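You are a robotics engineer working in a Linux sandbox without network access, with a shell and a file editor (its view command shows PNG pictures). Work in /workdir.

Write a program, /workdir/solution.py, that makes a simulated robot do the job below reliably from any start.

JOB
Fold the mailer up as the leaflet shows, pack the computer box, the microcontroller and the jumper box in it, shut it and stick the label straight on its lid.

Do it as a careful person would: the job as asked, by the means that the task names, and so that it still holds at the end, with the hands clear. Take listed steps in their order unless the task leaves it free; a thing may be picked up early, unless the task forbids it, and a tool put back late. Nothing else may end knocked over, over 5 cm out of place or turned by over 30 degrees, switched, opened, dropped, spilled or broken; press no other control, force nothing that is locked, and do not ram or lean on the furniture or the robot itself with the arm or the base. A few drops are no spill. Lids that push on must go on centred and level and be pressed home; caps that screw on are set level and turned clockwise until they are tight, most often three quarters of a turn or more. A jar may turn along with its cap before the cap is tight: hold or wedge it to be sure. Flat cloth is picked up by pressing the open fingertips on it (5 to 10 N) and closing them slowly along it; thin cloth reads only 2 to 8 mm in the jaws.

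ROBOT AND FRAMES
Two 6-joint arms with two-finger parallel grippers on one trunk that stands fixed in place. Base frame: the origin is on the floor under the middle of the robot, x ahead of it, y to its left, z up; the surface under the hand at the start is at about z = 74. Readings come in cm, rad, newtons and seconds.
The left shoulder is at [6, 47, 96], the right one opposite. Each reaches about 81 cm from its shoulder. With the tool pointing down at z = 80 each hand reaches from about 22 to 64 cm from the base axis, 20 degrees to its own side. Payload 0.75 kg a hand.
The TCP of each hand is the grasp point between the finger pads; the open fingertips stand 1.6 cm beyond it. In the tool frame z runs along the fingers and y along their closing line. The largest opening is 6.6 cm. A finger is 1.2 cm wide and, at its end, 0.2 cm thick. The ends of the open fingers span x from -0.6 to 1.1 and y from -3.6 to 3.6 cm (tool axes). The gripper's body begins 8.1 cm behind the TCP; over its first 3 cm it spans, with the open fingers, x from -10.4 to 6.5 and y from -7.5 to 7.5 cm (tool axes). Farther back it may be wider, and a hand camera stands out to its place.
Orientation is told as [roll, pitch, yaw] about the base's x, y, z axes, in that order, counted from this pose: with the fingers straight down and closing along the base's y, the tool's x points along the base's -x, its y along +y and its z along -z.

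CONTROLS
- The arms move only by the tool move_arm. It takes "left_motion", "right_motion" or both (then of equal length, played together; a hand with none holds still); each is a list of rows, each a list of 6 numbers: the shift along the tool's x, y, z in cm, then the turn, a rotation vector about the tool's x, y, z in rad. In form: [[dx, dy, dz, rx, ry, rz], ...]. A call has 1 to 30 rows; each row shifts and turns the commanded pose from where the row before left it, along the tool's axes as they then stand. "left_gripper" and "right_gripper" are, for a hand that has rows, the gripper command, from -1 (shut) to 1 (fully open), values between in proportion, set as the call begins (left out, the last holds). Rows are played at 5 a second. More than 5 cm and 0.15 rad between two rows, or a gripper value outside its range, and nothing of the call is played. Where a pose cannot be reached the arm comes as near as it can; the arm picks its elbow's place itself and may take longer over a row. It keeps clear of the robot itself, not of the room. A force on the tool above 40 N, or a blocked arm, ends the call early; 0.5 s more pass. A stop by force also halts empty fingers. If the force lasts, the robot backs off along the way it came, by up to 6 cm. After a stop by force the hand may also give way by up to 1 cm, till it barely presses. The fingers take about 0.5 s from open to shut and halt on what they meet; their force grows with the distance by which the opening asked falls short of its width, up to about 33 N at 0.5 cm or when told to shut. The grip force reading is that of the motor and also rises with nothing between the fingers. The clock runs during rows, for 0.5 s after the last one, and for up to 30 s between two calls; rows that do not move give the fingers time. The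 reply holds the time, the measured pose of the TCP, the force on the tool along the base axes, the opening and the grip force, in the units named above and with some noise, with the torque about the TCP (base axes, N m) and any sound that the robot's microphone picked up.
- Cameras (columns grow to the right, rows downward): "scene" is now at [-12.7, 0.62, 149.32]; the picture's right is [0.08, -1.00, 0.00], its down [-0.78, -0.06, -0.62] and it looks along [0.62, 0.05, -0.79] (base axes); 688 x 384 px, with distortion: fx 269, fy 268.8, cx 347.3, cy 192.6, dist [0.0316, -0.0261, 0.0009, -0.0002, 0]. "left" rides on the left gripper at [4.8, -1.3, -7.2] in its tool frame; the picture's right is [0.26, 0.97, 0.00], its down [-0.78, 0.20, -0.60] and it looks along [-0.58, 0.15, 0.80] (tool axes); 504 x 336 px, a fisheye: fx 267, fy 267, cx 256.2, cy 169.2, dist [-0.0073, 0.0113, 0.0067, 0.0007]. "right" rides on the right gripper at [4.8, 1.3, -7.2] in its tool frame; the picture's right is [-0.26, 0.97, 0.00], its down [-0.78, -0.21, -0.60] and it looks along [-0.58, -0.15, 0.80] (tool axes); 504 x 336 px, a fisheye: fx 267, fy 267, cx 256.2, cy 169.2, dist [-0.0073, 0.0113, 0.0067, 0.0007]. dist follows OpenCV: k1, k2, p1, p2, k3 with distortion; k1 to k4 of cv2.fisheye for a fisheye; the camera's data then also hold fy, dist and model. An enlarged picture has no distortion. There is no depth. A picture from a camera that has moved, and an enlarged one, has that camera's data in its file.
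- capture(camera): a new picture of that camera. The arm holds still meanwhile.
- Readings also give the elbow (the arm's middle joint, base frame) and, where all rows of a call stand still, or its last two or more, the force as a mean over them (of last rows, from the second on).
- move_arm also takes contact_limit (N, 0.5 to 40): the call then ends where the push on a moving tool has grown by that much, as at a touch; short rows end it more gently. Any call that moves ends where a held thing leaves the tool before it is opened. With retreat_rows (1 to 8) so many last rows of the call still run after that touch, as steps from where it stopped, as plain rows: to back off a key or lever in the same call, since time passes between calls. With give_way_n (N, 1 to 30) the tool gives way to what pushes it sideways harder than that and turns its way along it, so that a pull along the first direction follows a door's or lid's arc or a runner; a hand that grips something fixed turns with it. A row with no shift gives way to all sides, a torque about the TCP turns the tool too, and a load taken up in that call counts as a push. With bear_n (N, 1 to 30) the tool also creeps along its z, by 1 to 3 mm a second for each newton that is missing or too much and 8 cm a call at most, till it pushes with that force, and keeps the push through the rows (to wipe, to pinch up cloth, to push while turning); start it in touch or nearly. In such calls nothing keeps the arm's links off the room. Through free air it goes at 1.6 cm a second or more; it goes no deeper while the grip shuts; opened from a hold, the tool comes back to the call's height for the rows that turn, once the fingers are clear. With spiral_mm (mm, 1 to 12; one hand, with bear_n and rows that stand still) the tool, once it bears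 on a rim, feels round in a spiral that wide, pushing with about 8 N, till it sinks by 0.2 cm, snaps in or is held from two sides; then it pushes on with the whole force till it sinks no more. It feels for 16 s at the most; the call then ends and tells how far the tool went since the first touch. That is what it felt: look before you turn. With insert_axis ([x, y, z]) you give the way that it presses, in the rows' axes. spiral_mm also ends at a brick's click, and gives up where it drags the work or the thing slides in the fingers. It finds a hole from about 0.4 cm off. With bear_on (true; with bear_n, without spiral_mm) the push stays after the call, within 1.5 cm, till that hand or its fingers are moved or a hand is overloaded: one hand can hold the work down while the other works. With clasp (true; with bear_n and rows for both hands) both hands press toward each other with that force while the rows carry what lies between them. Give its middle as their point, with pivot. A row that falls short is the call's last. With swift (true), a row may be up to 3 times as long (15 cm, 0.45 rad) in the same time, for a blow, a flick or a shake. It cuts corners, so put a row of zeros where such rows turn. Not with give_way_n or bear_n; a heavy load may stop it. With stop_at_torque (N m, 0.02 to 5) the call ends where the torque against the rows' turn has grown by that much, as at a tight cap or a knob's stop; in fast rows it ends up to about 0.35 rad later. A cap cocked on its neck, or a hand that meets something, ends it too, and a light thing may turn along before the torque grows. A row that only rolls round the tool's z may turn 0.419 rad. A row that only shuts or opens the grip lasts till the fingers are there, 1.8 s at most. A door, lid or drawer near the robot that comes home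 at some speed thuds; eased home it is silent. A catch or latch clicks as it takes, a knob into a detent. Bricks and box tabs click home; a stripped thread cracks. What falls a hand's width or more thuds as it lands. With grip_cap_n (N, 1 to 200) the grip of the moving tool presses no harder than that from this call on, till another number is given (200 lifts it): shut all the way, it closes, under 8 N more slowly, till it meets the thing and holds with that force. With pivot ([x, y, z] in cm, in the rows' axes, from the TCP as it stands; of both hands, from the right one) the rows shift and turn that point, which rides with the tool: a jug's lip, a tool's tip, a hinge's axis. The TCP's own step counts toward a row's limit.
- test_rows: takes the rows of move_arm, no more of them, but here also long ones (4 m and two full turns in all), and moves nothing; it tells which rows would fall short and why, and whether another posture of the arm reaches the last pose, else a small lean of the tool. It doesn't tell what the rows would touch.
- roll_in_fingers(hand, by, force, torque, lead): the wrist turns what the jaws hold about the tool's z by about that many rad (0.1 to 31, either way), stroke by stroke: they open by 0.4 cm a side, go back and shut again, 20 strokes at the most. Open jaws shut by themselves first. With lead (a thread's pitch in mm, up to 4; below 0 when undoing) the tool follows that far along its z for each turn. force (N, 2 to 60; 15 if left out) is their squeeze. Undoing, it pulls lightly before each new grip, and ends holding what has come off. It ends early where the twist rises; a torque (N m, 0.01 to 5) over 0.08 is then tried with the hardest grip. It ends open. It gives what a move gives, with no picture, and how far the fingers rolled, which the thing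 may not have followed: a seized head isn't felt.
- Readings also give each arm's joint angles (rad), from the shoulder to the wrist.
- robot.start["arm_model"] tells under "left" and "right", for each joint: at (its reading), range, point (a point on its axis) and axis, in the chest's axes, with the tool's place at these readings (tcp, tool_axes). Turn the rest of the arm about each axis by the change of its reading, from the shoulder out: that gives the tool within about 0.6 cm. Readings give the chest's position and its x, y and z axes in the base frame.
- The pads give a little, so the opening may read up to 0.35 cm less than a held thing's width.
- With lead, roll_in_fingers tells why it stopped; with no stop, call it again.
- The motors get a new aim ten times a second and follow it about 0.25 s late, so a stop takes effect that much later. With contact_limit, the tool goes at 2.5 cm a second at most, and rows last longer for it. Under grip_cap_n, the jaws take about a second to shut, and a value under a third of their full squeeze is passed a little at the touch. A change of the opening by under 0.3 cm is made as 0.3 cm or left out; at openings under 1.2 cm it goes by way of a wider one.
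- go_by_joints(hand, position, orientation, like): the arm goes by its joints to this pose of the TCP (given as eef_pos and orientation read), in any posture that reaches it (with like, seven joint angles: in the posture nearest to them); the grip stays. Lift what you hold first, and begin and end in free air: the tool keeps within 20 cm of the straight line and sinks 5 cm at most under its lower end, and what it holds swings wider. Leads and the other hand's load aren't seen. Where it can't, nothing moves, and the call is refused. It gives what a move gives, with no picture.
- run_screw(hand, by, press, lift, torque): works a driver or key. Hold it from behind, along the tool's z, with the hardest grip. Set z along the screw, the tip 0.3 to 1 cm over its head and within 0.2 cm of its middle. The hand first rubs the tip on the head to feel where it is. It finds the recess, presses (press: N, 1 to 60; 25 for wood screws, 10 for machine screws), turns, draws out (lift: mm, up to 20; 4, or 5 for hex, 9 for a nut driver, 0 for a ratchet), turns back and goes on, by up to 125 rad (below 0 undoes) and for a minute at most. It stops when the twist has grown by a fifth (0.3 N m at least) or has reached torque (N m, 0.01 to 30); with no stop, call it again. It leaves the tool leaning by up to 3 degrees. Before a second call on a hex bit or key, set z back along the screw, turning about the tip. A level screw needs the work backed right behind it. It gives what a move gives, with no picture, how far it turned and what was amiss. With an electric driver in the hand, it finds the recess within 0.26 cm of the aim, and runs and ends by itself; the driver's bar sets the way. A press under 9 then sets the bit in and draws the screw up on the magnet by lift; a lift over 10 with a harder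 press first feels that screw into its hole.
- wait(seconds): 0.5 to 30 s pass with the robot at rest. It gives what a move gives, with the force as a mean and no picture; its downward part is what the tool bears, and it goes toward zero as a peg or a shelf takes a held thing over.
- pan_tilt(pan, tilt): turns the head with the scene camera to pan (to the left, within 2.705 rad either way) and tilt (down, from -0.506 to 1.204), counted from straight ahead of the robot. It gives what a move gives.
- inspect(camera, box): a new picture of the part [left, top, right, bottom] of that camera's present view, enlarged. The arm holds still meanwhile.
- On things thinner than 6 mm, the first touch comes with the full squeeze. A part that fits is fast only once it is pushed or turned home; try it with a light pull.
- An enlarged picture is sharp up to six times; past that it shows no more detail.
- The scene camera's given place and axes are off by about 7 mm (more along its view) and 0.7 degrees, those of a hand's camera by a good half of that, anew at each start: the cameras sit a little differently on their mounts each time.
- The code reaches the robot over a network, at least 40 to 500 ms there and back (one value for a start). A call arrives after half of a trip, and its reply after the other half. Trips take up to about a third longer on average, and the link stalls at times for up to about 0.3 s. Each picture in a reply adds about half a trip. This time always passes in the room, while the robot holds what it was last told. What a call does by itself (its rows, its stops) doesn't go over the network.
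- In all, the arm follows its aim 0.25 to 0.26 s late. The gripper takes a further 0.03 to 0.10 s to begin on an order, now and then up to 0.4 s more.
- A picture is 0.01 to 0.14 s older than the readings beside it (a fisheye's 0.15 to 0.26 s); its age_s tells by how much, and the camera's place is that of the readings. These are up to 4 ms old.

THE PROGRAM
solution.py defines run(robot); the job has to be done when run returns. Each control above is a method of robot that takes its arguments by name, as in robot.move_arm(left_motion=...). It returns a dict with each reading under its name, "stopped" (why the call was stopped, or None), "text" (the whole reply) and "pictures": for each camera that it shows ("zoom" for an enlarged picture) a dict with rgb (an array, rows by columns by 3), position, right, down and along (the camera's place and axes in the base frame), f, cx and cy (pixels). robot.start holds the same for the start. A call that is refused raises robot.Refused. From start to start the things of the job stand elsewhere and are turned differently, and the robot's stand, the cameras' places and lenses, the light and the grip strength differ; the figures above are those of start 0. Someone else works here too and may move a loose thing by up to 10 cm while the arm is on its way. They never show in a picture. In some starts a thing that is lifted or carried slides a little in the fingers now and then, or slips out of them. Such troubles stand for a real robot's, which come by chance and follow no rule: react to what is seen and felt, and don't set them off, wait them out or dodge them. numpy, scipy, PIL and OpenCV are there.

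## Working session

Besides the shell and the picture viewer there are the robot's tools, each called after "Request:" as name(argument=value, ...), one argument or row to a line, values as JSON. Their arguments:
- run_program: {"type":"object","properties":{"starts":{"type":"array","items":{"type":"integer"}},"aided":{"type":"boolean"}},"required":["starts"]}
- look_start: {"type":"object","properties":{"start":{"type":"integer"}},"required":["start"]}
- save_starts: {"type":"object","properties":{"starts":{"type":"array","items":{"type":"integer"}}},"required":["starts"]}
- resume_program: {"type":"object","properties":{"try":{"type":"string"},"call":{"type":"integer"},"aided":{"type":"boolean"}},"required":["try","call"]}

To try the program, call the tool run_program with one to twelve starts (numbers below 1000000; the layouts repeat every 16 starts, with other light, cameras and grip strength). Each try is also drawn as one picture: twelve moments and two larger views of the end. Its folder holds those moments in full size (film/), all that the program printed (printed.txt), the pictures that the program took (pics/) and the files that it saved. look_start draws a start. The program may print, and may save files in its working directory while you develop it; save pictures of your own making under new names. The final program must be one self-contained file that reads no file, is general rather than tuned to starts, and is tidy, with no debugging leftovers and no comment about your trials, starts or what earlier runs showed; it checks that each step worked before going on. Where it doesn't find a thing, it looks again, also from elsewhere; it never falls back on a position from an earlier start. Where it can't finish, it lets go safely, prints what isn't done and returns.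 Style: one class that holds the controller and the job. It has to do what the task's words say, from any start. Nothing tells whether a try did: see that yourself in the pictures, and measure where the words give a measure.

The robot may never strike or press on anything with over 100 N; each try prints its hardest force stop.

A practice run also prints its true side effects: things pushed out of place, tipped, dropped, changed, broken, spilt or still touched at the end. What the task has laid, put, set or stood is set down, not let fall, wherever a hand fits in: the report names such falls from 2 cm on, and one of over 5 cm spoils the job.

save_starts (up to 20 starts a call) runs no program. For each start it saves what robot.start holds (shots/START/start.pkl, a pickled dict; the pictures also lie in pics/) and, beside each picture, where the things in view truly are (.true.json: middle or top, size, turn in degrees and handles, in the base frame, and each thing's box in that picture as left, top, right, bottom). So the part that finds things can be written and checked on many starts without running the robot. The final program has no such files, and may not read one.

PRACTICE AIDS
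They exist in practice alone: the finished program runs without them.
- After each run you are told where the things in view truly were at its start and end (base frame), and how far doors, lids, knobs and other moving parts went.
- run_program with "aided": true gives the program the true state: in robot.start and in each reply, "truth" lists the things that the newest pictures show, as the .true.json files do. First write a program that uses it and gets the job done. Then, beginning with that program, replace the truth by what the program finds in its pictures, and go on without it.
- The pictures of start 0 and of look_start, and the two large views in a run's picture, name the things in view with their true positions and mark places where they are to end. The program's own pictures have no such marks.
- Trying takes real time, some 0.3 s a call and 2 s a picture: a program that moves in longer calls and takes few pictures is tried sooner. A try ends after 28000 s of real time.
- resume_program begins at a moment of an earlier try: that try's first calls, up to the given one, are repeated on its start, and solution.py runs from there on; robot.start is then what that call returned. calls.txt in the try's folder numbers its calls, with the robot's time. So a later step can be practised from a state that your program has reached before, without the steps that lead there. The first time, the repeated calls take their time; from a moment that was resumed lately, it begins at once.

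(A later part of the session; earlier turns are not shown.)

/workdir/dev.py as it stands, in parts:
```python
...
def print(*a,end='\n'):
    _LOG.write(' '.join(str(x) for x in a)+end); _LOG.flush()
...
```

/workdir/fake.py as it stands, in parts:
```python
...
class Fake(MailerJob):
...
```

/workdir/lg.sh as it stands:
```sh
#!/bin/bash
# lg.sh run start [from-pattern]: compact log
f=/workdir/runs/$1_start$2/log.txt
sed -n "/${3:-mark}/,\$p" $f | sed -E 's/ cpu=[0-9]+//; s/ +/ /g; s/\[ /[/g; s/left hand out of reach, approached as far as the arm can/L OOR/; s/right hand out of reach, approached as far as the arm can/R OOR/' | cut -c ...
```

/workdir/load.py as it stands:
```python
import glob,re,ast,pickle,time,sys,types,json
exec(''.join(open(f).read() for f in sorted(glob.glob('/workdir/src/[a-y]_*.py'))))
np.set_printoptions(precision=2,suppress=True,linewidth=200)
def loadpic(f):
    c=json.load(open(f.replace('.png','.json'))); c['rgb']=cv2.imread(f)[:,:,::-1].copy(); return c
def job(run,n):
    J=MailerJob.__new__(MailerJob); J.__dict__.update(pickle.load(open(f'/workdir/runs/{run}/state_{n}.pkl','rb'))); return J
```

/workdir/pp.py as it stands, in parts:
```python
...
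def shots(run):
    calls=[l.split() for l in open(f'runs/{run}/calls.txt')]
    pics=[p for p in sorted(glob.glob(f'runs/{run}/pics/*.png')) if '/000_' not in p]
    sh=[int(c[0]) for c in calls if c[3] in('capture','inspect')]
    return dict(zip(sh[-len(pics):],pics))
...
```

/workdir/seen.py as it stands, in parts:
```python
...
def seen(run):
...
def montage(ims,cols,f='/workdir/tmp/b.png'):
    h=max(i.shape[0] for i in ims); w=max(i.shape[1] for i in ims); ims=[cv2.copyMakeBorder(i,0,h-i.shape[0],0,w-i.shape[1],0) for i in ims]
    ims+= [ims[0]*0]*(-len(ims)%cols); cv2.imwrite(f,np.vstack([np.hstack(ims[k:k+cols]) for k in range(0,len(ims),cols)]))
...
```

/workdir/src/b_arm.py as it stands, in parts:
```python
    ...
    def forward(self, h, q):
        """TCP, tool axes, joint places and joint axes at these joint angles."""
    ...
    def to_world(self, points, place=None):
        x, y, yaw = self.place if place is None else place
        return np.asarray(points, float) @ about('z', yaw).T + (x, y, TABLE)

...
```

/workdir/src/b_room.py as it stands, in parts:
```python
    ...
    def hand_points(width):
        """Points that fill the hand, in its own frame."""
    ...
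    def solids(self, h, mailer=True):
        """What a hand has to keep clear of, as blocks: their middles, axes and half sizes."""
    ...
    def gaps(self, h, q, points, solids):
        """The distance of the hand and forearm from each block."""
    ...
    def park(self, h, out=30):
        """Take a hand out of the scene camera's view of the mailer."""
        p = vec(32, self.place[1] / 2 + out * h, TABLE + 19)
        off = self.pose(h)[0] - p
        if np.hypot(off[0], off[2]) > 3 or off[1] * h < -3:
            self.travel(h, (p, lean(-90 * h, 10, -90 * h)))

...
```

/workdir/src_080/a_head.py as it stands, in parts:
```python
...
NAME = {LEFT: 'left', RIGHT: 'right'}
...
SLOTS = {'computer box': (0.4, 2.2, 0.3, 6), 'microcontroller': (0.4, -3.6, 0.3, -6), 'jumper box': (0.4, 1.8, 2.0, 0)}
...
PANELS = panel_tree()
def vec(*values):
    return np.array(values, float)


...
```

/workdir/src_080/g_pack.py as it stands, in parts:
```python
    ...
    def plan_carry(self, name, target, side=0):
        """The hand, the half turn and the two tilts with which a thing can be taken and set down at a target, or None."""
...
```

```bash
cd /workdir; for s in 17 21 25 32 34 39 47; do echo "--- $s"; ./lg.sh 081 $s mark 200 | grep -E "NOTE|setback:|BAD|Not done|job is done" | grep -v "heard: click" ; done; echo; echo ==== 28;  ./lg.sh 081 28 "lock_side (-1" 220
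```

```text
--- 17
 NOTE 481 shut_lid:1449<shut:1682 ['stopped in row 4 (left hand): the held thing left the tool; the commanded pose is now the measured one'] (array([1.4, -2.6, 0.8]), array([1.15, 0.53, 1.59, -0.24, 0
The job is done.
--- 21
 NOTE 276 glide:363<roll_side:1276 ['stopped in row 3 (left hand): the held thing left the tool; the commanded pose is now the measured one'] (array([0. , -0.6, 0.1]), array([1.02, 0.44, 2.11, 2.29, -
 NOTE 500 shut_lid:1449<shut:1682 ['stopped in row 4 (left hand): the held thing left the tool; the commanded pose is now the measured one'] (array([0.5, 0.6, 0.8]), array([1.11, 0.33, 1.97, -0.31, 0.
The job is done.
--- 25
 NOTE 494 shut_lid:1449<shut:1682 ['stopped in row 5 (left hand): the held thing left the tool; the commanded pose is now the measured one'] (array([-1. , 0.8, 0. ]), array([1.05, 0.33, 1.94, -0.16, 0
 NOTE 539 travel:526<park:545 ["R OOR: row 4 (row 4: the arm can't take that pose from thi"] (array([1.4, -0.3, -1.6]), array([0.85, 0.16, 2.21, -0.43, -0.02, 1.52]), array([35.95, -12.5 , 88.94]))
The job is done.
--- 32
 NOTE 69 slide_mailer:1043<settle:1082 ['stopped in row 5 (right hand): the force on the tool passed its limit at 40 N (the readings are from after the'] (array([-0.6, 0.9, 1. ]), array([0.76, 0.51, 1
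The job is done.
--- 34
setback: the fingers missed an ear
 NOTE 470 carry:1354<pack:1660 ["R OOR: row 1 (row 1: the arm would meet the robot's body; "] (array([-2.2, -7.3, 1.9]), array([1.23, 1.02, 0.94, -0.42, 1.24, -1.67]), array([31.95, 3.07, 76.62]))
 NOTE 560 shut_lid:1449<shut:1682 ['stopped in row 4 (left hand): the held thing left the tool; the commanded pose is now the measured one'] (array([-0.2, 0.7, 0. ]), array([1.06, 0.28, 2.02, -0.18, 0
The job is done.
--- 39
The job is done.
--- 47
The job is done.

==== 28
== mark 338 lock_side (-1,) t=673.2
 [339] locate [33.9 -0.8 -4.4] err [0.7 0.2 -0.4] share 0.81 winR:0/-18
 NOTE 364 roll_side:1281<lock_side:1645 ['stopped in row 6 (right hand): the force on the tool passed its limit at 42 N (the readings are from after the'] (array([-0.8, -2.3, 3. ]), array([1.15, 0.6 , 1.79, 2.48, -0.72, 
 NOTE 376 roll_side:1281<lock_side:1645 ['heard: click, click']
 [343-379] roll_side -1 M [33.5, -1.2] -4.0 {'Rwall top': 83, 'Rinner': 97, 'Router': 90}
 [380-383] seat_side -1 
 [390] locate [34.4 -0.9 -5.9] err [0.6 0.1 0.1] share 0.84 winR:0/-18
== mark 390 pack ('computer box',) t=763.0
 [391] locate [34.4 -1. -6. ] err [0.6 -0. 0. ] share 0.75 winR:0/-18
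 [395] computer box scene None err None
 BAD thing [53.2, 12.5, 74.8] 174.0 0
 [400] computer box scene None err None
 BAD thing [53.2, 12.5, 74.8] 174.0 0
 [403] computer box hand [53.9 12.6 -6. ] err [0.7 0.1 0. ]
 [406] computer box hand [53.8 12.6 -6.5] err [0.6 0.1 -0.5]
setback: the computer box is not in the hand
 at check:1339 < carry:1347 < _f:1849 < pack:1660
 setback M [33.8, -1.0] -6.0 {}
 [418] locate [34.4 -1. -5.9] err [0.6 -0. 0.1] share 0.76 
 [419] packed computer box False (array([17.6, 11.4, 0.8]), 180, 0)
 [426] computer box hand [53.8 8.5 -6.3] err [0.7 0. -0.3]
 [428] computer box hand [53.6 8.5 -6.7] err [0.5 0. -0.7]
setback: the computer box is not in the hand
 at check:1339 < carry:1347 < _f:1849 < pack:1660
 setback M [28.3, -2.9] 5.0 38 {'Llid wing': 3}
 [440] locate [27.5 -2.9 5.6] err [0.8 0.1 0.6] share 0.77 
 [441] locate [27.5 -2.9 5.1] err [0.8 0.1 0.1] share 0.57 
 [442] locate [27.6 -2.9 5.4] err [0.9 0.1 0.4] share 0.58 
 NOTE 444 tow_mailer:1064<settle:1080 ["R OOR: row 3 (row 3: the arm would meet the robot's body; "] (array([-0.6, 0.7, 2.6]), array([1.27, 0.53, 1.64, -0.1 , 0.94, 2.8 ]), array([21.05, -3.73, 82.21]))
 NOTE 445 tow_mailer:1065<settle:1080 ["R OOR: row 1 (row 1: the arm would meet the robot's body; "] (array([-0.5, 0.1, 0.9]), array([1.27, 0.53, 1.64, -0.1 , 0.94, 2.8 ]), array([21.01, -3.79, 81.98]))
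 [442-448] tow_mailer 
 [450] locate [30.8 -0.9 -4.5] err [0.5 0.1 -0.5] share 0.71 winR:0/-18
 [450-456] tow_mailer 
 [458] locate [33.4 -1.3 -6.2] err [0.6 0. -0.2] share 0.77 winR:0/-18
 [459] packed computer box False (array([17.3, 9.3, 0.8]), 177, 0)
 [468] computer box hand [52.2 6. -10.3] err [0.6 -0.1 -1.3]
 [470] computer box hand [52.2 6.1 -9.1] err [0.6 0. -0.1]
setback: the computer box is not in the hand
 at check:1339 < carry:1347 < _f:1849 < pack:1660
 setback M [25.7, 3.9] -27.0 32 {'Llid wing': 0, 'back': 90, 'lid': -7}
Not done: packing the computer box; packing the microcontroller; packing the jumper box; folding the left wing; folding the right wing; shutting the lid; sticking the label on
== mark 481 end t=913.7
```

```bash
cd /workdir && echo ==== 36;  ./lg.sh 081 36 "pack ('comp" 260; echo ==== 45; ./lg.sh 081 45 "mark.*shut" 220
```

```text
==== 36
== mark 376 pack ('computer box',) t=809.7
 [377] locate [34. 11.3 -3.4] err [0.2 0.1 0.6] share 0.80 
 [377-383] tow_mailer 
 [385] locate [33.5 6.5 -5.6] err [0.2 0. 0.4] share 0.78 
 [389] computer box scene [52.3 26.3 84.3] err [0.2 0.1 0.3]
 [391] computer box hand [52.2 26.4 83.9] err [0.1 0.2 -0.1]
 [389-399] carry computer box [34.1 8.7 74.3 -5.6] 6 
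 [401] locate [33.5 6.5 -5.6] err [0.2 0. 0.4] share 0.78 
 [402] packed computer box True (array([0.1, 2.2, 1.1]), 180, 0)
== mark 402 pack ('microcontroller',) t=865.7
 [403] locate [33.5 6.5 -5.7] err [0.2 0. 0.3] share 0.77 
 [406] microcontroller scene [36.4 -20.6 -24.9] err [0.2 0.1 0.1]
 [408] microcontroller hand None err None
 BAD thing [39.2, -16.5, 74.8] -24.0 0
setback: the microcontroller is no longer where it was
 at carry:1344 < _f:1849 < pack:1660 < persist:1555
 setback M [33.3, 6.5] -6.0 {'Rwall top': 87, 'Rinner': 92}
 [416] locate [33.5 6.5 -5.6] err [0.2 0. 0.4] share 0.77 
 [417] packed microcontroller False (array([7.9, -22.4, 0.8]), -18, 0)
 [420] microcontroller scene [39.5 -16.4 -23. ] err [0.3 0.1 1. ]
 NOTE 422 travel:538<carry:1341 ['stopped in row 2 (right hand): the force on the tool passed its limit at 58 N (the readings are from after the'] (array([-2.4, -2.1, 5.2]), array([0.93, 0.47, 1.77, -0.52, 0.86, -1.46]), array([38.59, -15.88, 83.17]))
 [423] microcontroller hand [39.6 -16.4 -24.2] err [0.4 0.1 -0.2]
 NOTE 424 carry:1345<pack:1660 ['stopped in row 5 (right hand): the force on the tool passed its limit at 50 N (the readings are from after the'] (array([-0.6, 2.9, 3.9]), array([0.94, 0.47, 1.77, -0.54, 0.86, -1.43]), array([38.59, -15.78, 83.11]))
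 NOTE 425 carry:1346<pack:1660 ['stopped in row 3 (right hand): the force on the tool passed its limit at 53 N (the readings are from after the'] (array([-2.2, -1.1, 4.9]), array([0.94, 0.47, 1.78, -0.57, 0.82, -1.4 ]), array([38.91, -15.12, 83.01]))
 [420-432] carry microcontroller [33.5 2.9 74.3 -5.6] -6 
 [434] locate [33.6 6.9 -5.7] err [0.2 0.1 0.3] share 0.77 
 [435] packed microcontroller False (array([7.9, -22.7, 0.8]), -18, 0)
setback: the microcontroller is not in the mailer
 at pack:1663 < persist:1555
 setback M [33.4, 6.8] -6.0 {}
 [441] locate [33.6 6.9 -5.6] err [0.2 0.1 0.4] share 0.78 
 [442] packed microcontroller False (array([7.9, -22.7, 0.8]), -18, 0)
 [445] microcontroller scene [39.5 -16.4 -23. ] err [0.3 0.1 1. ]
 NOTE 447 travel:538<carry:1341 ['stopped in row 2 (right hand): the force on the tool passed its limit at 46 N (the readings are from after the'] (array([-0.3, 0.9, 0.5]), array([0.94, 0.48, 1.78, -0.67, 0.85, -1.33]), array([39.99, -16.38, 83.22]))
 [448] microcontroller hand [39.6 -16.5 -24. ] err [0.4 0. 0. ]
 NOTE 449 carry:1345<pack:1660 ['stopped in row 6 (right hand): the force on the tool passed its limit at 46 N (the readings are from after the'] (array([1.3, 2.7, -0.6]), array([0.94, 0.49, 1.78, -0.7 , 0.83, -1.26]), array([40.35, -15.88, 83.07]))
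 NOTE 450 carry:1346<pack:1660 ['stopped in row 4 (right hand): the force on the tool passed its limit at 46 N (the readings are from after the'] (array([0.9, -0.7, 0.6]), array([0.95, 0.49, 1.78, -0.73, 0.83, -1.24]), array([40.35, -15.6 , 83.14]))
setback: the microcontroller is not in the hand
 at check:1339 < carry:1347 < _f:1849 < pack:1660
 setback M [33.4, 6.8] -6.0 {}
Not done: packing the microcontroller; packing the jumper box; folding the left wing; folding the right wing; shutting the lid; sticking the label on
== mark 459 end t=961.8
==== 45
== mark 490 shut () t=1097.5
 [491] locate [34.2 10.6 -6.3] err [0.4 0.2 -0.3] share 0.86 
 [496] locate [34.2 10.6 -6.3] err [0.4 0.2 -0.3] share 0.84 earBR:100/90 topR:90/81 innR:90/98 winR:90/99
 [496-503] crease_tuck M [34.0, 10.3] -7.0 {'Rwall top': 83, 'Rinner': 96, 'lid': 1}
 NOTE 512 shut_lid:1449<shut:1682 ['stopped in row 4 (left hand): the held thing left the tool; the commanded pose is now the measured one'] (array([0.2, 0.2, -0.4]), array([1.05, 0.29, 2.03, -0.29, 0.49, -0.36]), array(
 [504-519] shut_lid M [33.9, 10.3] -7.0 {'lid': 91, 'tuck flap': 88}
 [525] locate [34.2 10.5 -7.1] err [0.3 0.2 -0.1] share 0.64 
 [527] see_lid 90 true 91.2 None
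== mark 527 stick_label () t=1183.8
 [529] locate [34.2 10.5 -7.1] err [0.3 0.2 -0.1] share 0.65 
setback: the label was not found
 at find:894 < stick_label:1690 < persist:1555
 setback M [33.9, 10.3] -7.0 {}
 [547] locate [34.2 10.5 -7.1] err [0.3 0.2 -0.1] share 0.65 
setback: the label was not found
 at find:894 < stick_label:1690 < persist:1555
 setback M [33.9, 10.3] -7.0 {}
 [567] locate [34.2 10.5 -7.1] err [0.3 0.2 -0.1] share 0.64 
setback: the label was not found
 at find:894 < stick_label:1690 < persist:1555 < persist:1841
 setback M [33.9, 10.3] -7.0 {}
Not done: sticking the label on
== mark 584 end t=1302.3
```

```bash
cd /workdir && echo ==== 38;  ./lg.sh 081 38 "turn_wing_in (1" 220; echo ==== 42; ./lg.sh 081 42 "mark" 200 | head -24;  ./lg.sh 081 42 "pack ('jum" 220
```

```text
==== 38
== mark 507 turn_wing_in (1,) t=948.2
 [508] locate [34.1 3.1 -6. ] err [1. -0.1 -0. ] share 0.81 topL:90/83 winL:8/7
 [508-514] tow_mailer 
 [516] locate [34.1 5.1 -6.6] err [1. -0.1 -0.6] share 0.81 topL:90/83 winL:10/7
 [521-526] fold_wing 1 M [33.2, 5.3] -7.0 {'Rwall top': 91, 'Rinner': 88, 'Llid wing': 92}
 [532] locate [34.3 5.4 -6.6] err [1. -0.1 -0.6] share 0.79 topL:90/83 winL:91/92
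== mark 532 turn_wing_in (-1,) t=1011.0
 [533] locate [34.3 5.4 -6.7] err [1. -0.1 -0.7] share 0.78 topL:90/83 winR:-2/-1
 [537-543] fold_wing -1 M [33.3, 5.5] -6.0 {'Rlid wing': 98}
 [550] locate [34.3 5.4 -6.6] err [1. -0.1 -0.6] share 0.79 topL:90/83
== mark 550 shut () t=1057.5
 [551] locate [34.3 5.4 -6.6] err [1. -0.1 -0.6] share 0.79 topL:90/83
 [557] locate [34.3 5.4 -6.6] err [1. -0.1 -0.6] share 0.79 
 [557-564] crease_tuck M [36.0, 5.2] -7.0 {'back': 91, 'tuck flap': 41}
 [565-579] shut_lid M [34.3, 4.8] -10.0 {'lid': 60, 'tuck flap': 34}
 [583] locate [35.3 4.8 -10. ] err [1. 0. 0.] share 0.53 topL:90/83
 BAD place
 [584] locate [35.3 4.8 -10. ] err [1. 0. -0.] share 0.55 topL:90/83
 BAD place
 [585] locate [35.3 4.8 -10. ] err [1. 0. -0.] share 0.53 topL:90/83
 BAD place
 [586] locate [35.3 4.9 -10.1] err [1. 0.1 -0.1] share 0.57 topL:90/83
 [587] locate [35.3 4.8 -10.1] err [1. 0. -0.1] share 0.52 topL:90/83
 BAD place
setback: the mailer was lost from sight
 at locate:962 < settle:1076 < shut:1683 < persist:1555
 setback M [34.3, 4.8] -10.0 {}
 [593] locate [35.3 4.8 -9.9] err [1. 0. 0.1] share 0.53 topL:90/83
 BAD place
 [594] locate [35.3 4.8 -10. ] err [1. 0. -0.] share 0.54 topL:90/83
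 BAD place
 [595] locate [35.3 4.8 -10. ] err [1. 0. 0.] share 0.53 topL:90/83
 BAD place
 [596] locate [35.3 4.9 -10. ] err [1. 0.1 0. ] share 0.56 topL:90/83
 [597] locate [35.3 4.8 -10. ] err [1. 0. -0.] share 0.54 topL:90/83
 BAD place
setback: the mailer was lost from sight
 at locate:962 < settle:1076 < shut:1677 < persist:1555
 setback M [34.3, 4.8] -10.0 {}
 [603] locate [35.3 4.8 -10. ] err [1. 0. 0.] share 0.55 topL:90/83
 BAD place
 [604] locate [35.3 4.8 -10. ] err [1. 0. 0.] share 0.54 topL:90/83
 BAD place
 [605] locate [35.3 4.8 -10. ] err [1. 0. 0.] share 0.54 topL:90/83
 BAD place
 [606] locate [35.3 4.9 -10.1] err [1. 0.1 -0.1] share 0.57 topL:90/83
 [607] locate [35.3 4.8 -10. ] err [1. 0. -0.] share 0.53 topL:90/83
 BAD place
setback: the mailer was lost from sight
 at locate:962 < settle:1076 < shut:1677 < persist:1555
 setback M [34.3, 4.8] -10.0 {}
Not done: shutting the lid; sticking the label on
== mark 612 end t=1150.7
==== 42
== mark 0 survey () t=0.0
 [23] calibration 0.96 [27.2 6.4 -20. ] ([27.0, 6.2], -20.0)
 [27] computer box scene [59.9 32.4 -77.3] err [0.2 0.4 1.7]
 [29] microcontroller scene [28.7 -19.4 -22.2] err [0.4 0.1 -0.2]
 [31] jumper box scene None err None
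 BAD thing [58.5, 8.5, 74.8] 130.0 0
 [35] jumper box scene None err None
 BAD thing [58.5, 8.5, 74.8] 130.0 0
 [37] jumper box hand [58.9 8.7 -49.3] err [0.4 0.2 0.7]
 [40] label scene [44.1 -17.2 -84.8] err [0.4 0.2 0.2]
 strip [-26. 34. 74.5] work [33.7 8.7 -6. ]
== mark 41 move_aside ('jumper box',) t=58.7
 [43] jumper box scene [58.8 8.8 -49.1] err [0.3 0.3 0.9]
 [45] jumper box hand [58.8 8.8 -49.2] err [0.3 0.3 0.8]
 [43-54] carry jumper box [64.8 13.8 74. -49.1] 
 [58] jumper box scene None err None
 BAD thing [65.0, 16.0, 77.3] 133.0 46
 [61] jumper box scene None err None
 BAD thing [65.0, 16.0, 77.3] 133.0 46
 [63] jumper box hand None err None
 BAD thing [65.0, 16.0, 77.3] 133.0 46
 [66] jumper box hand None err None
 BAD thing [65.0, 16.0, 77.3] 133.0 46
setback: the jumper box was not found
== mark 550 pack ('jumper box',) t=1210.3
 [551] locate [34. 6.6 -5.7] err [0.3 0.1 0.3] share 0.76 winR:0/-7
 [554] jumper box scene None err None
 BAD thing [65.0, 16.0, 77.3] 133.0 46
 [558] jumper box scene None err None
 BAD thing [65.0, 16.0, 77.3] 133.0 46
 [560] jumper box hand None err None
 BAD thing [65.0, 16.0, 77.3] 133.0 46
 [563] jumper box hand None err None
 BAD thing [65.0, 16.0, 77.3] 133.0 46
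setback: the jumper box was not found
 at find:894 < pack:1658 < persist:1555
 setback M [33.7, 6.5] -6.0 {}
 [570] locate [34. 6.6 -5.7] err [0.3 0.1 0.3] share 0.77 
 [574] jumper box scene None err None
 BAD thing [65.0, 16.0, 77.3] 133.0 46
 [579] jumper box scene None err None
 BAD thing [65.0, 16.0, 77.3] 133.0 46
 [585] jumper box hand None err None
 BAD thing [65.0, 16.0, 77.3] 133.0 46
setback: the jumper box was not found
 at find:894 < pack:1658 < persist:1555
 setback M [33.7, 6.5] -6.0 {}
 [592] locate [34. 6.6 -5.7] err [0.3 0.1 0.3] share 0.76 
 [596] jumper box scene None err None
 BAD thing [65.0, 16.0, 77.3] 133.0 46
 [600] jumper box scene None err None
 BAD thing [65.0, 16.0, 77.3] 133.0 46
 [605] jumper box hand None err None
 BAD thing [65.0, 16.0, 77.3] 133.0 46
setback: the jumper box was not found
 at find:894 < pack:1658 < persist:1555 < persist:1841
 setback M [33.7, 6.5] -6.0 {}
Not done: packing the jumper box; folding the left wing; folding the right wing; shutting the lid; sticking the label on
== mark 611 end t=1330.7
```

```bash
cd /workdir && cat pp.py; ./lg.sh 081 45 mark 150 | grep -E "mark|carry|label|strip|micro|NOTE" | head -60; python3 - <<'E'
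import pickle
f=open('/workdir/runs/081_start45/seen.pkl','rb')
last=None
while True:
    try: d=pickle.load(f)
    except EOFError: break
    t=d['T'].get('label')
    if t and (t['centre'],t['yaw'])!=last: print(d['n'],t['centre'],t['yaw'],t['tilt']); last=(t['centre'],t['yaw'])
    elif t: n=d['n']; print(n,end=' ')
E
```

```text
from seen import *
def shots(run):
    calls=[l.split() for l in open(f'runs/{run}/calls.txt')]
    pics=[p for p in sorted(glob.glob(f'runs/{run}/pics/*.png')) if '/000_' not in p]
    sh=[int(c[0]) for c in calls if c[3] in('capture','inspect')]
    return dict(zip(sh[-len(pics):],pics))
if __name__=='__main__':
    ims=[]; cols=3; crop=(100,590)
    for x in sys.argv[1:]:
        if x.startswith('c'): cols=int(x[1:]); continue
        if x=='full': crop=(0,999); continue
        if 'start' in x: run=x; m=shots(run); continue
        lo,_,hi=x.partition('-')
        for n in ([n for n in m if int(lo)<=n<=int(hi)] if hi else [min(m,key=lambda n:abs(n-int(lo)))]):
            im=cv2.imread(m[n]); im=im[:,crop[0]:crop[1]].copy() if im.shape[1]>600 else im
            cv2.putText(im,f'{run} {n}',(3,14),0,0.5,(0,255,0),1); ims.append(im)
    montage(ims,cols)
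== mark 0 survey () t=0.0
 [29] microcontroller scene [38.9 -13.4 15.7] err [0.3 0.1 -1.3]
 [33] label scene [48.9 -16.9 -90.3] err [0.3 0. -0.3]
 strip [-26. 34. 69.] work [34.2 8.7 -6. ]
== mark 34 move_aside ('jumper box',) t=38.4
== mark 34 move_aside ('microcontroller',) t=38.4
 [36] microcontroller scene [38.9 -13.4 15.7] err [0.3 0.1 -1.3]
 [38] microcontroller hand [38.9 -13.4 16.3] err [0.3 0.1 -0.7]
 [36-47] carry microcontroller [42.4 -14.4 74. 84. ] 
 [50] microcontroller scene [42.3 -14.4 -96. ] err [0.3 0. -1. ]
== mark 50 move_aside ('computer box',) t=75.1
== mark 50 stand_wall (1,) t=75.1
== mark 135 stand_wall (-1,) t=259.1
== mark 168 turn_ears_in (1,) t=346.1
== mark 203 stand_side (1,) t=438.4
== mark 223 lock_side (1,) t=482.5
 NOTE 262 roll_side:1281<lock_side:1645 ['heard: click, click']
== mark 275 turn_ears_in (-1,) t=587.4
== mark 310 stand_side (-1,) t=685.5
== mark 331 lock_side (-1,) t=732.9
 NOTE 350 glide:363<roll_side:1276 ['stopped in row 3 (right hand): the held thing left the tool; the commanded pose is now the measured one'] (array(
 NOTE 366 roll_side:1281<lock_side:1645 ['heard: click, click']
== mark 381 pack ('computer box',) t=828.5
 [398-410] carry computer box [34.3 8.7 74.3 -6.5] 6 
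== mark 413 pack ('microcontroller',) t=897.1
 [417] microcontroller scene [42.3 -14.4 -96.5] err [0.2 0. -0.5]
 [419] microcontroller hand [42.4 -14.2 -95.9] err [0.3 0.2 0.1]
 NOTE 425 carry:1353<pack:1660 ["R OOR: row 8 (row 8: the arm would meet the robot's body; "] (array([-1. , -3.3, 1.4]), array([1.22, 1.01, 0.95, -0.4
 [417-428] carry microcontroller [33.6 3. 74.3 -6.5] -6 
 [431] packed microcontroller True (array([0.3, -3.8, 1.1]), 0, 0)
== mark 431 pack ('jumper box',) t=940.1
 [435-446] carry jumper box [34.3 8.4 76. -6.5] 0 
== mark 449 turn_wing_in (1,) t=982.0
== mark 474 turn_wing_in (-1,) t=1050.1
== mark 490 shut () t=1097.5
 NOTE 512 shut_lid:1449<shut:1682 ['stopped in row 4 (left hand): the held thing left the tool; the commanded pose is now the measured one'] (array([0
== mark 527 stick_label () t=1183.8
setback: the label was not found
 at find:894 < stick_label:1690 < persist:1555
setback: the label was not found
 at find:894 < stick_label:1690 < persist:1555
setback: the label was not found
 at find:894 < stick_label:1690 < persist:1555 < persist:1841
Not done: sticking the label on
== mark 584 end t=1302.3
27 [48.6, -16.9, 81.6] -90.0 0
29 31 33 36 38 50 [45.7, -16.3, 74.0] -95.0 180
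51 62 71 88 97 113 135 136 147 168 169 177 203 204 223 224 242 275 276 284 310 311 331 332 381 382 390 394 398 400 412 413 414 417 419 430 431 432 435 437 448 449 450 459 474 475 490 491 496 525 525 529 547 567 
```

View /workdir/runs/081_start45/film.png

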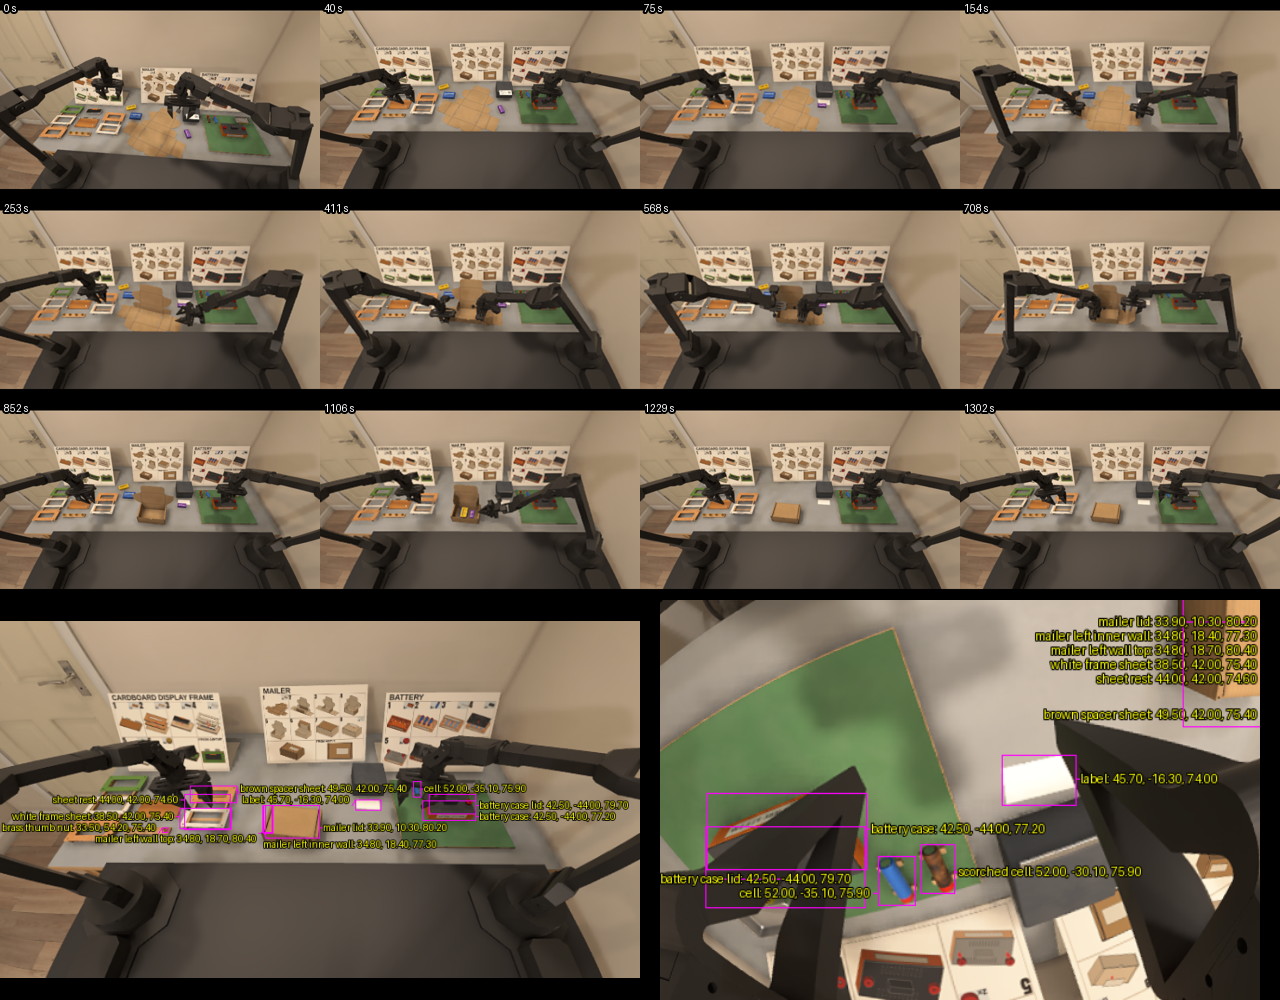

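```bash
cd /workdir && python3 pp.py c3 full 081_start36 420 423 426 448 451 && cat > t48.py <<'E'
from fake import *
c=Fake('081_start36',402); c.things['microcontroller']=vec(39.5,-16.4,74,-23); c.strip=job('081_start36',402).strip
for h in NAME: c.park(h)
print(c.things)
x,y,z,side=SLOTS['microcontroller']; tgt=vec(*c.to_world((x,y,z)),c.place[2])
print(c.plan_carry('microcontroller',tgt,side))
q=vec(0.93,0.47,1.77,-0.52,0.86,-1.46); c.things.pop('microcontroller')
N=['deck','table']+list(c.things)+['mat','cells','case','frames']+list(map(str,PANELS))+['hand']*12
g=c.gaps(-1,q,c.hand_points(5),c.solids(-1)); print([(N[i],round(g[i],1)) for i in np.argsort(g)[:5]]); print(c.forward(-1,q)[:2])
E
OMP_NUM_THREADS=1 python3 t48.py
```

```text
{'label': array([ 42.9 , -17.45,  81.5 , -82.76]), 'feeder': array([ 48.85, -16.69,  74.  ,   7.24]), 'jumper box': array([59.93, 28.17, 74.  , 84.13]), 'microcontroller': array([ 39.5, -16.4,  74. , -23. ])}
(-1, 0, 22, 0)
[('label', np.float64(0.1)), ("('wing', -1)", np.float64(0.3)), ('feeder', np.float64(1.4)), ('lid', np.float64(5.4)), ('tuck', np.float64(5.9))]
(array([ 38.64, -15.82,  83.06]), array([[ 0.84, -0.4 ,  0.36],
       [-0.38, -0.92, -0.14],
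       [ 0.39, -0.02, -0.92]]))
```

View /workdir/tmp/b.png

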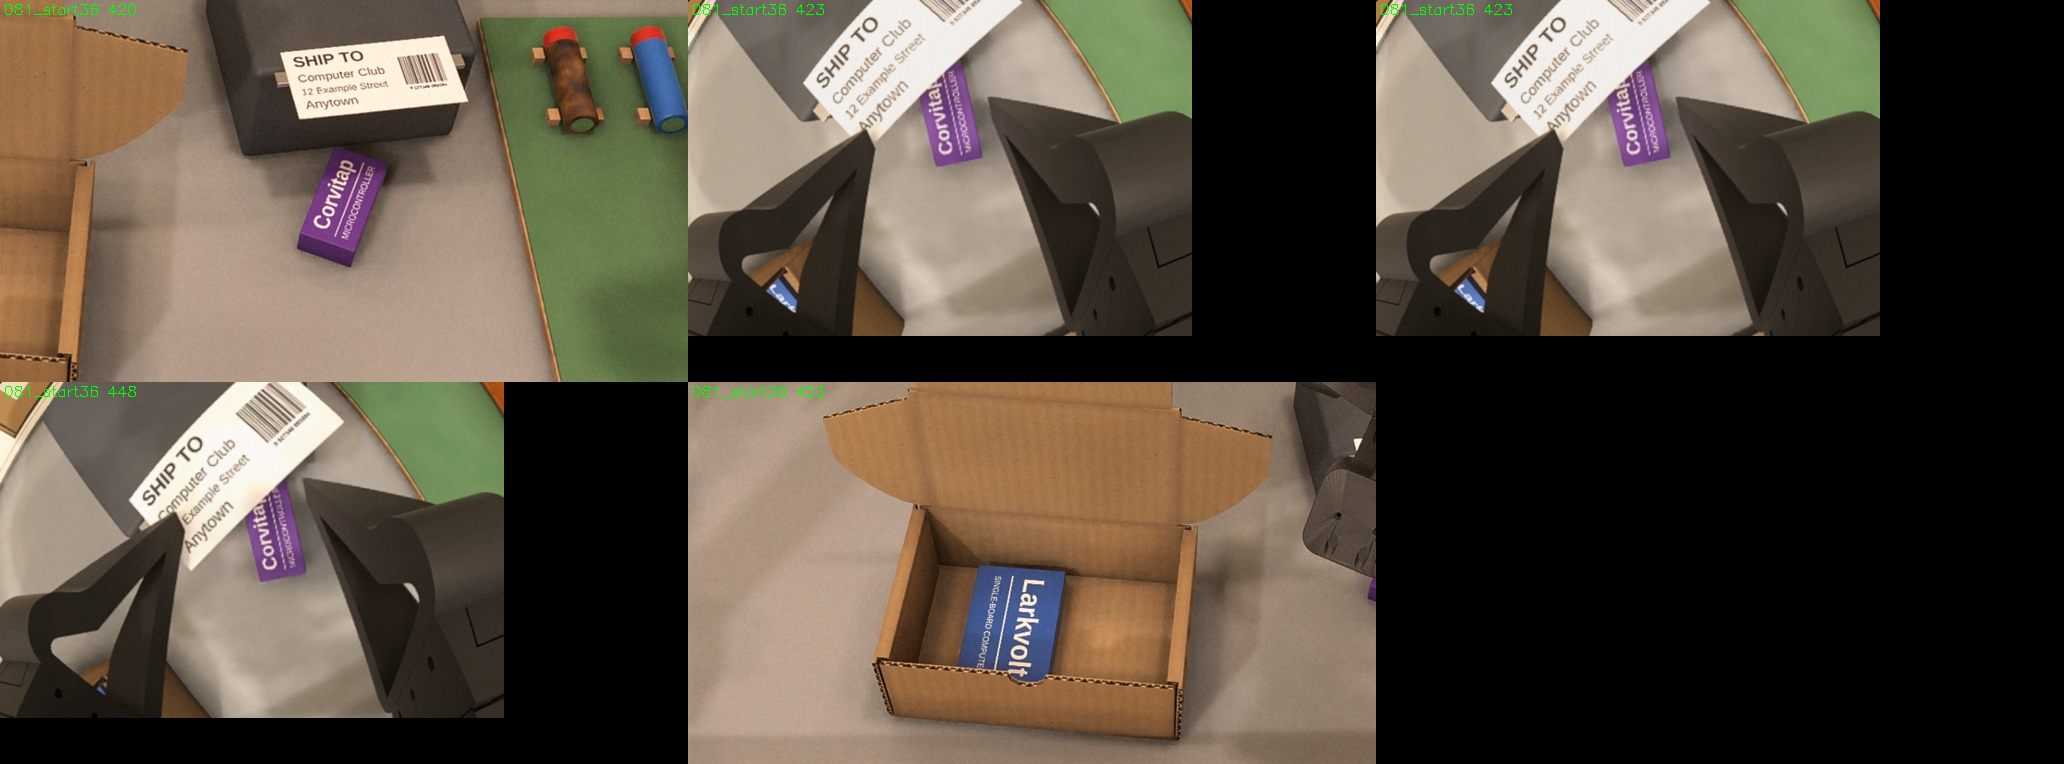

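```bash
cd /workdir && python3 pp.py c3 081_start38 557 565 580 081_start47 0 && python3 - <<'E'
from pp import *
ims=[]
m=shots('081_start38')
for n in (557,565,583): ims.append(cv2.imread(m[n])[:,60:630])
m=shots('081_start42'); print([n for n in m if n<64])
for n in (41,58): ims.append(cv2.imread(m[n])[:,60:630])
ims.append(cv2.imread(m[63]))
montage(ims,3)
E
```

```text
[4, 5, 7, 8, 10, 11, 13, 14, 16, 17, 19, 20, 22, 23, 26, 27, 28, 29, 30, 31, 34, 35, 37, 39, 40, 41, 42, 43, 45, 57, 58, 60, 61, 63]
```

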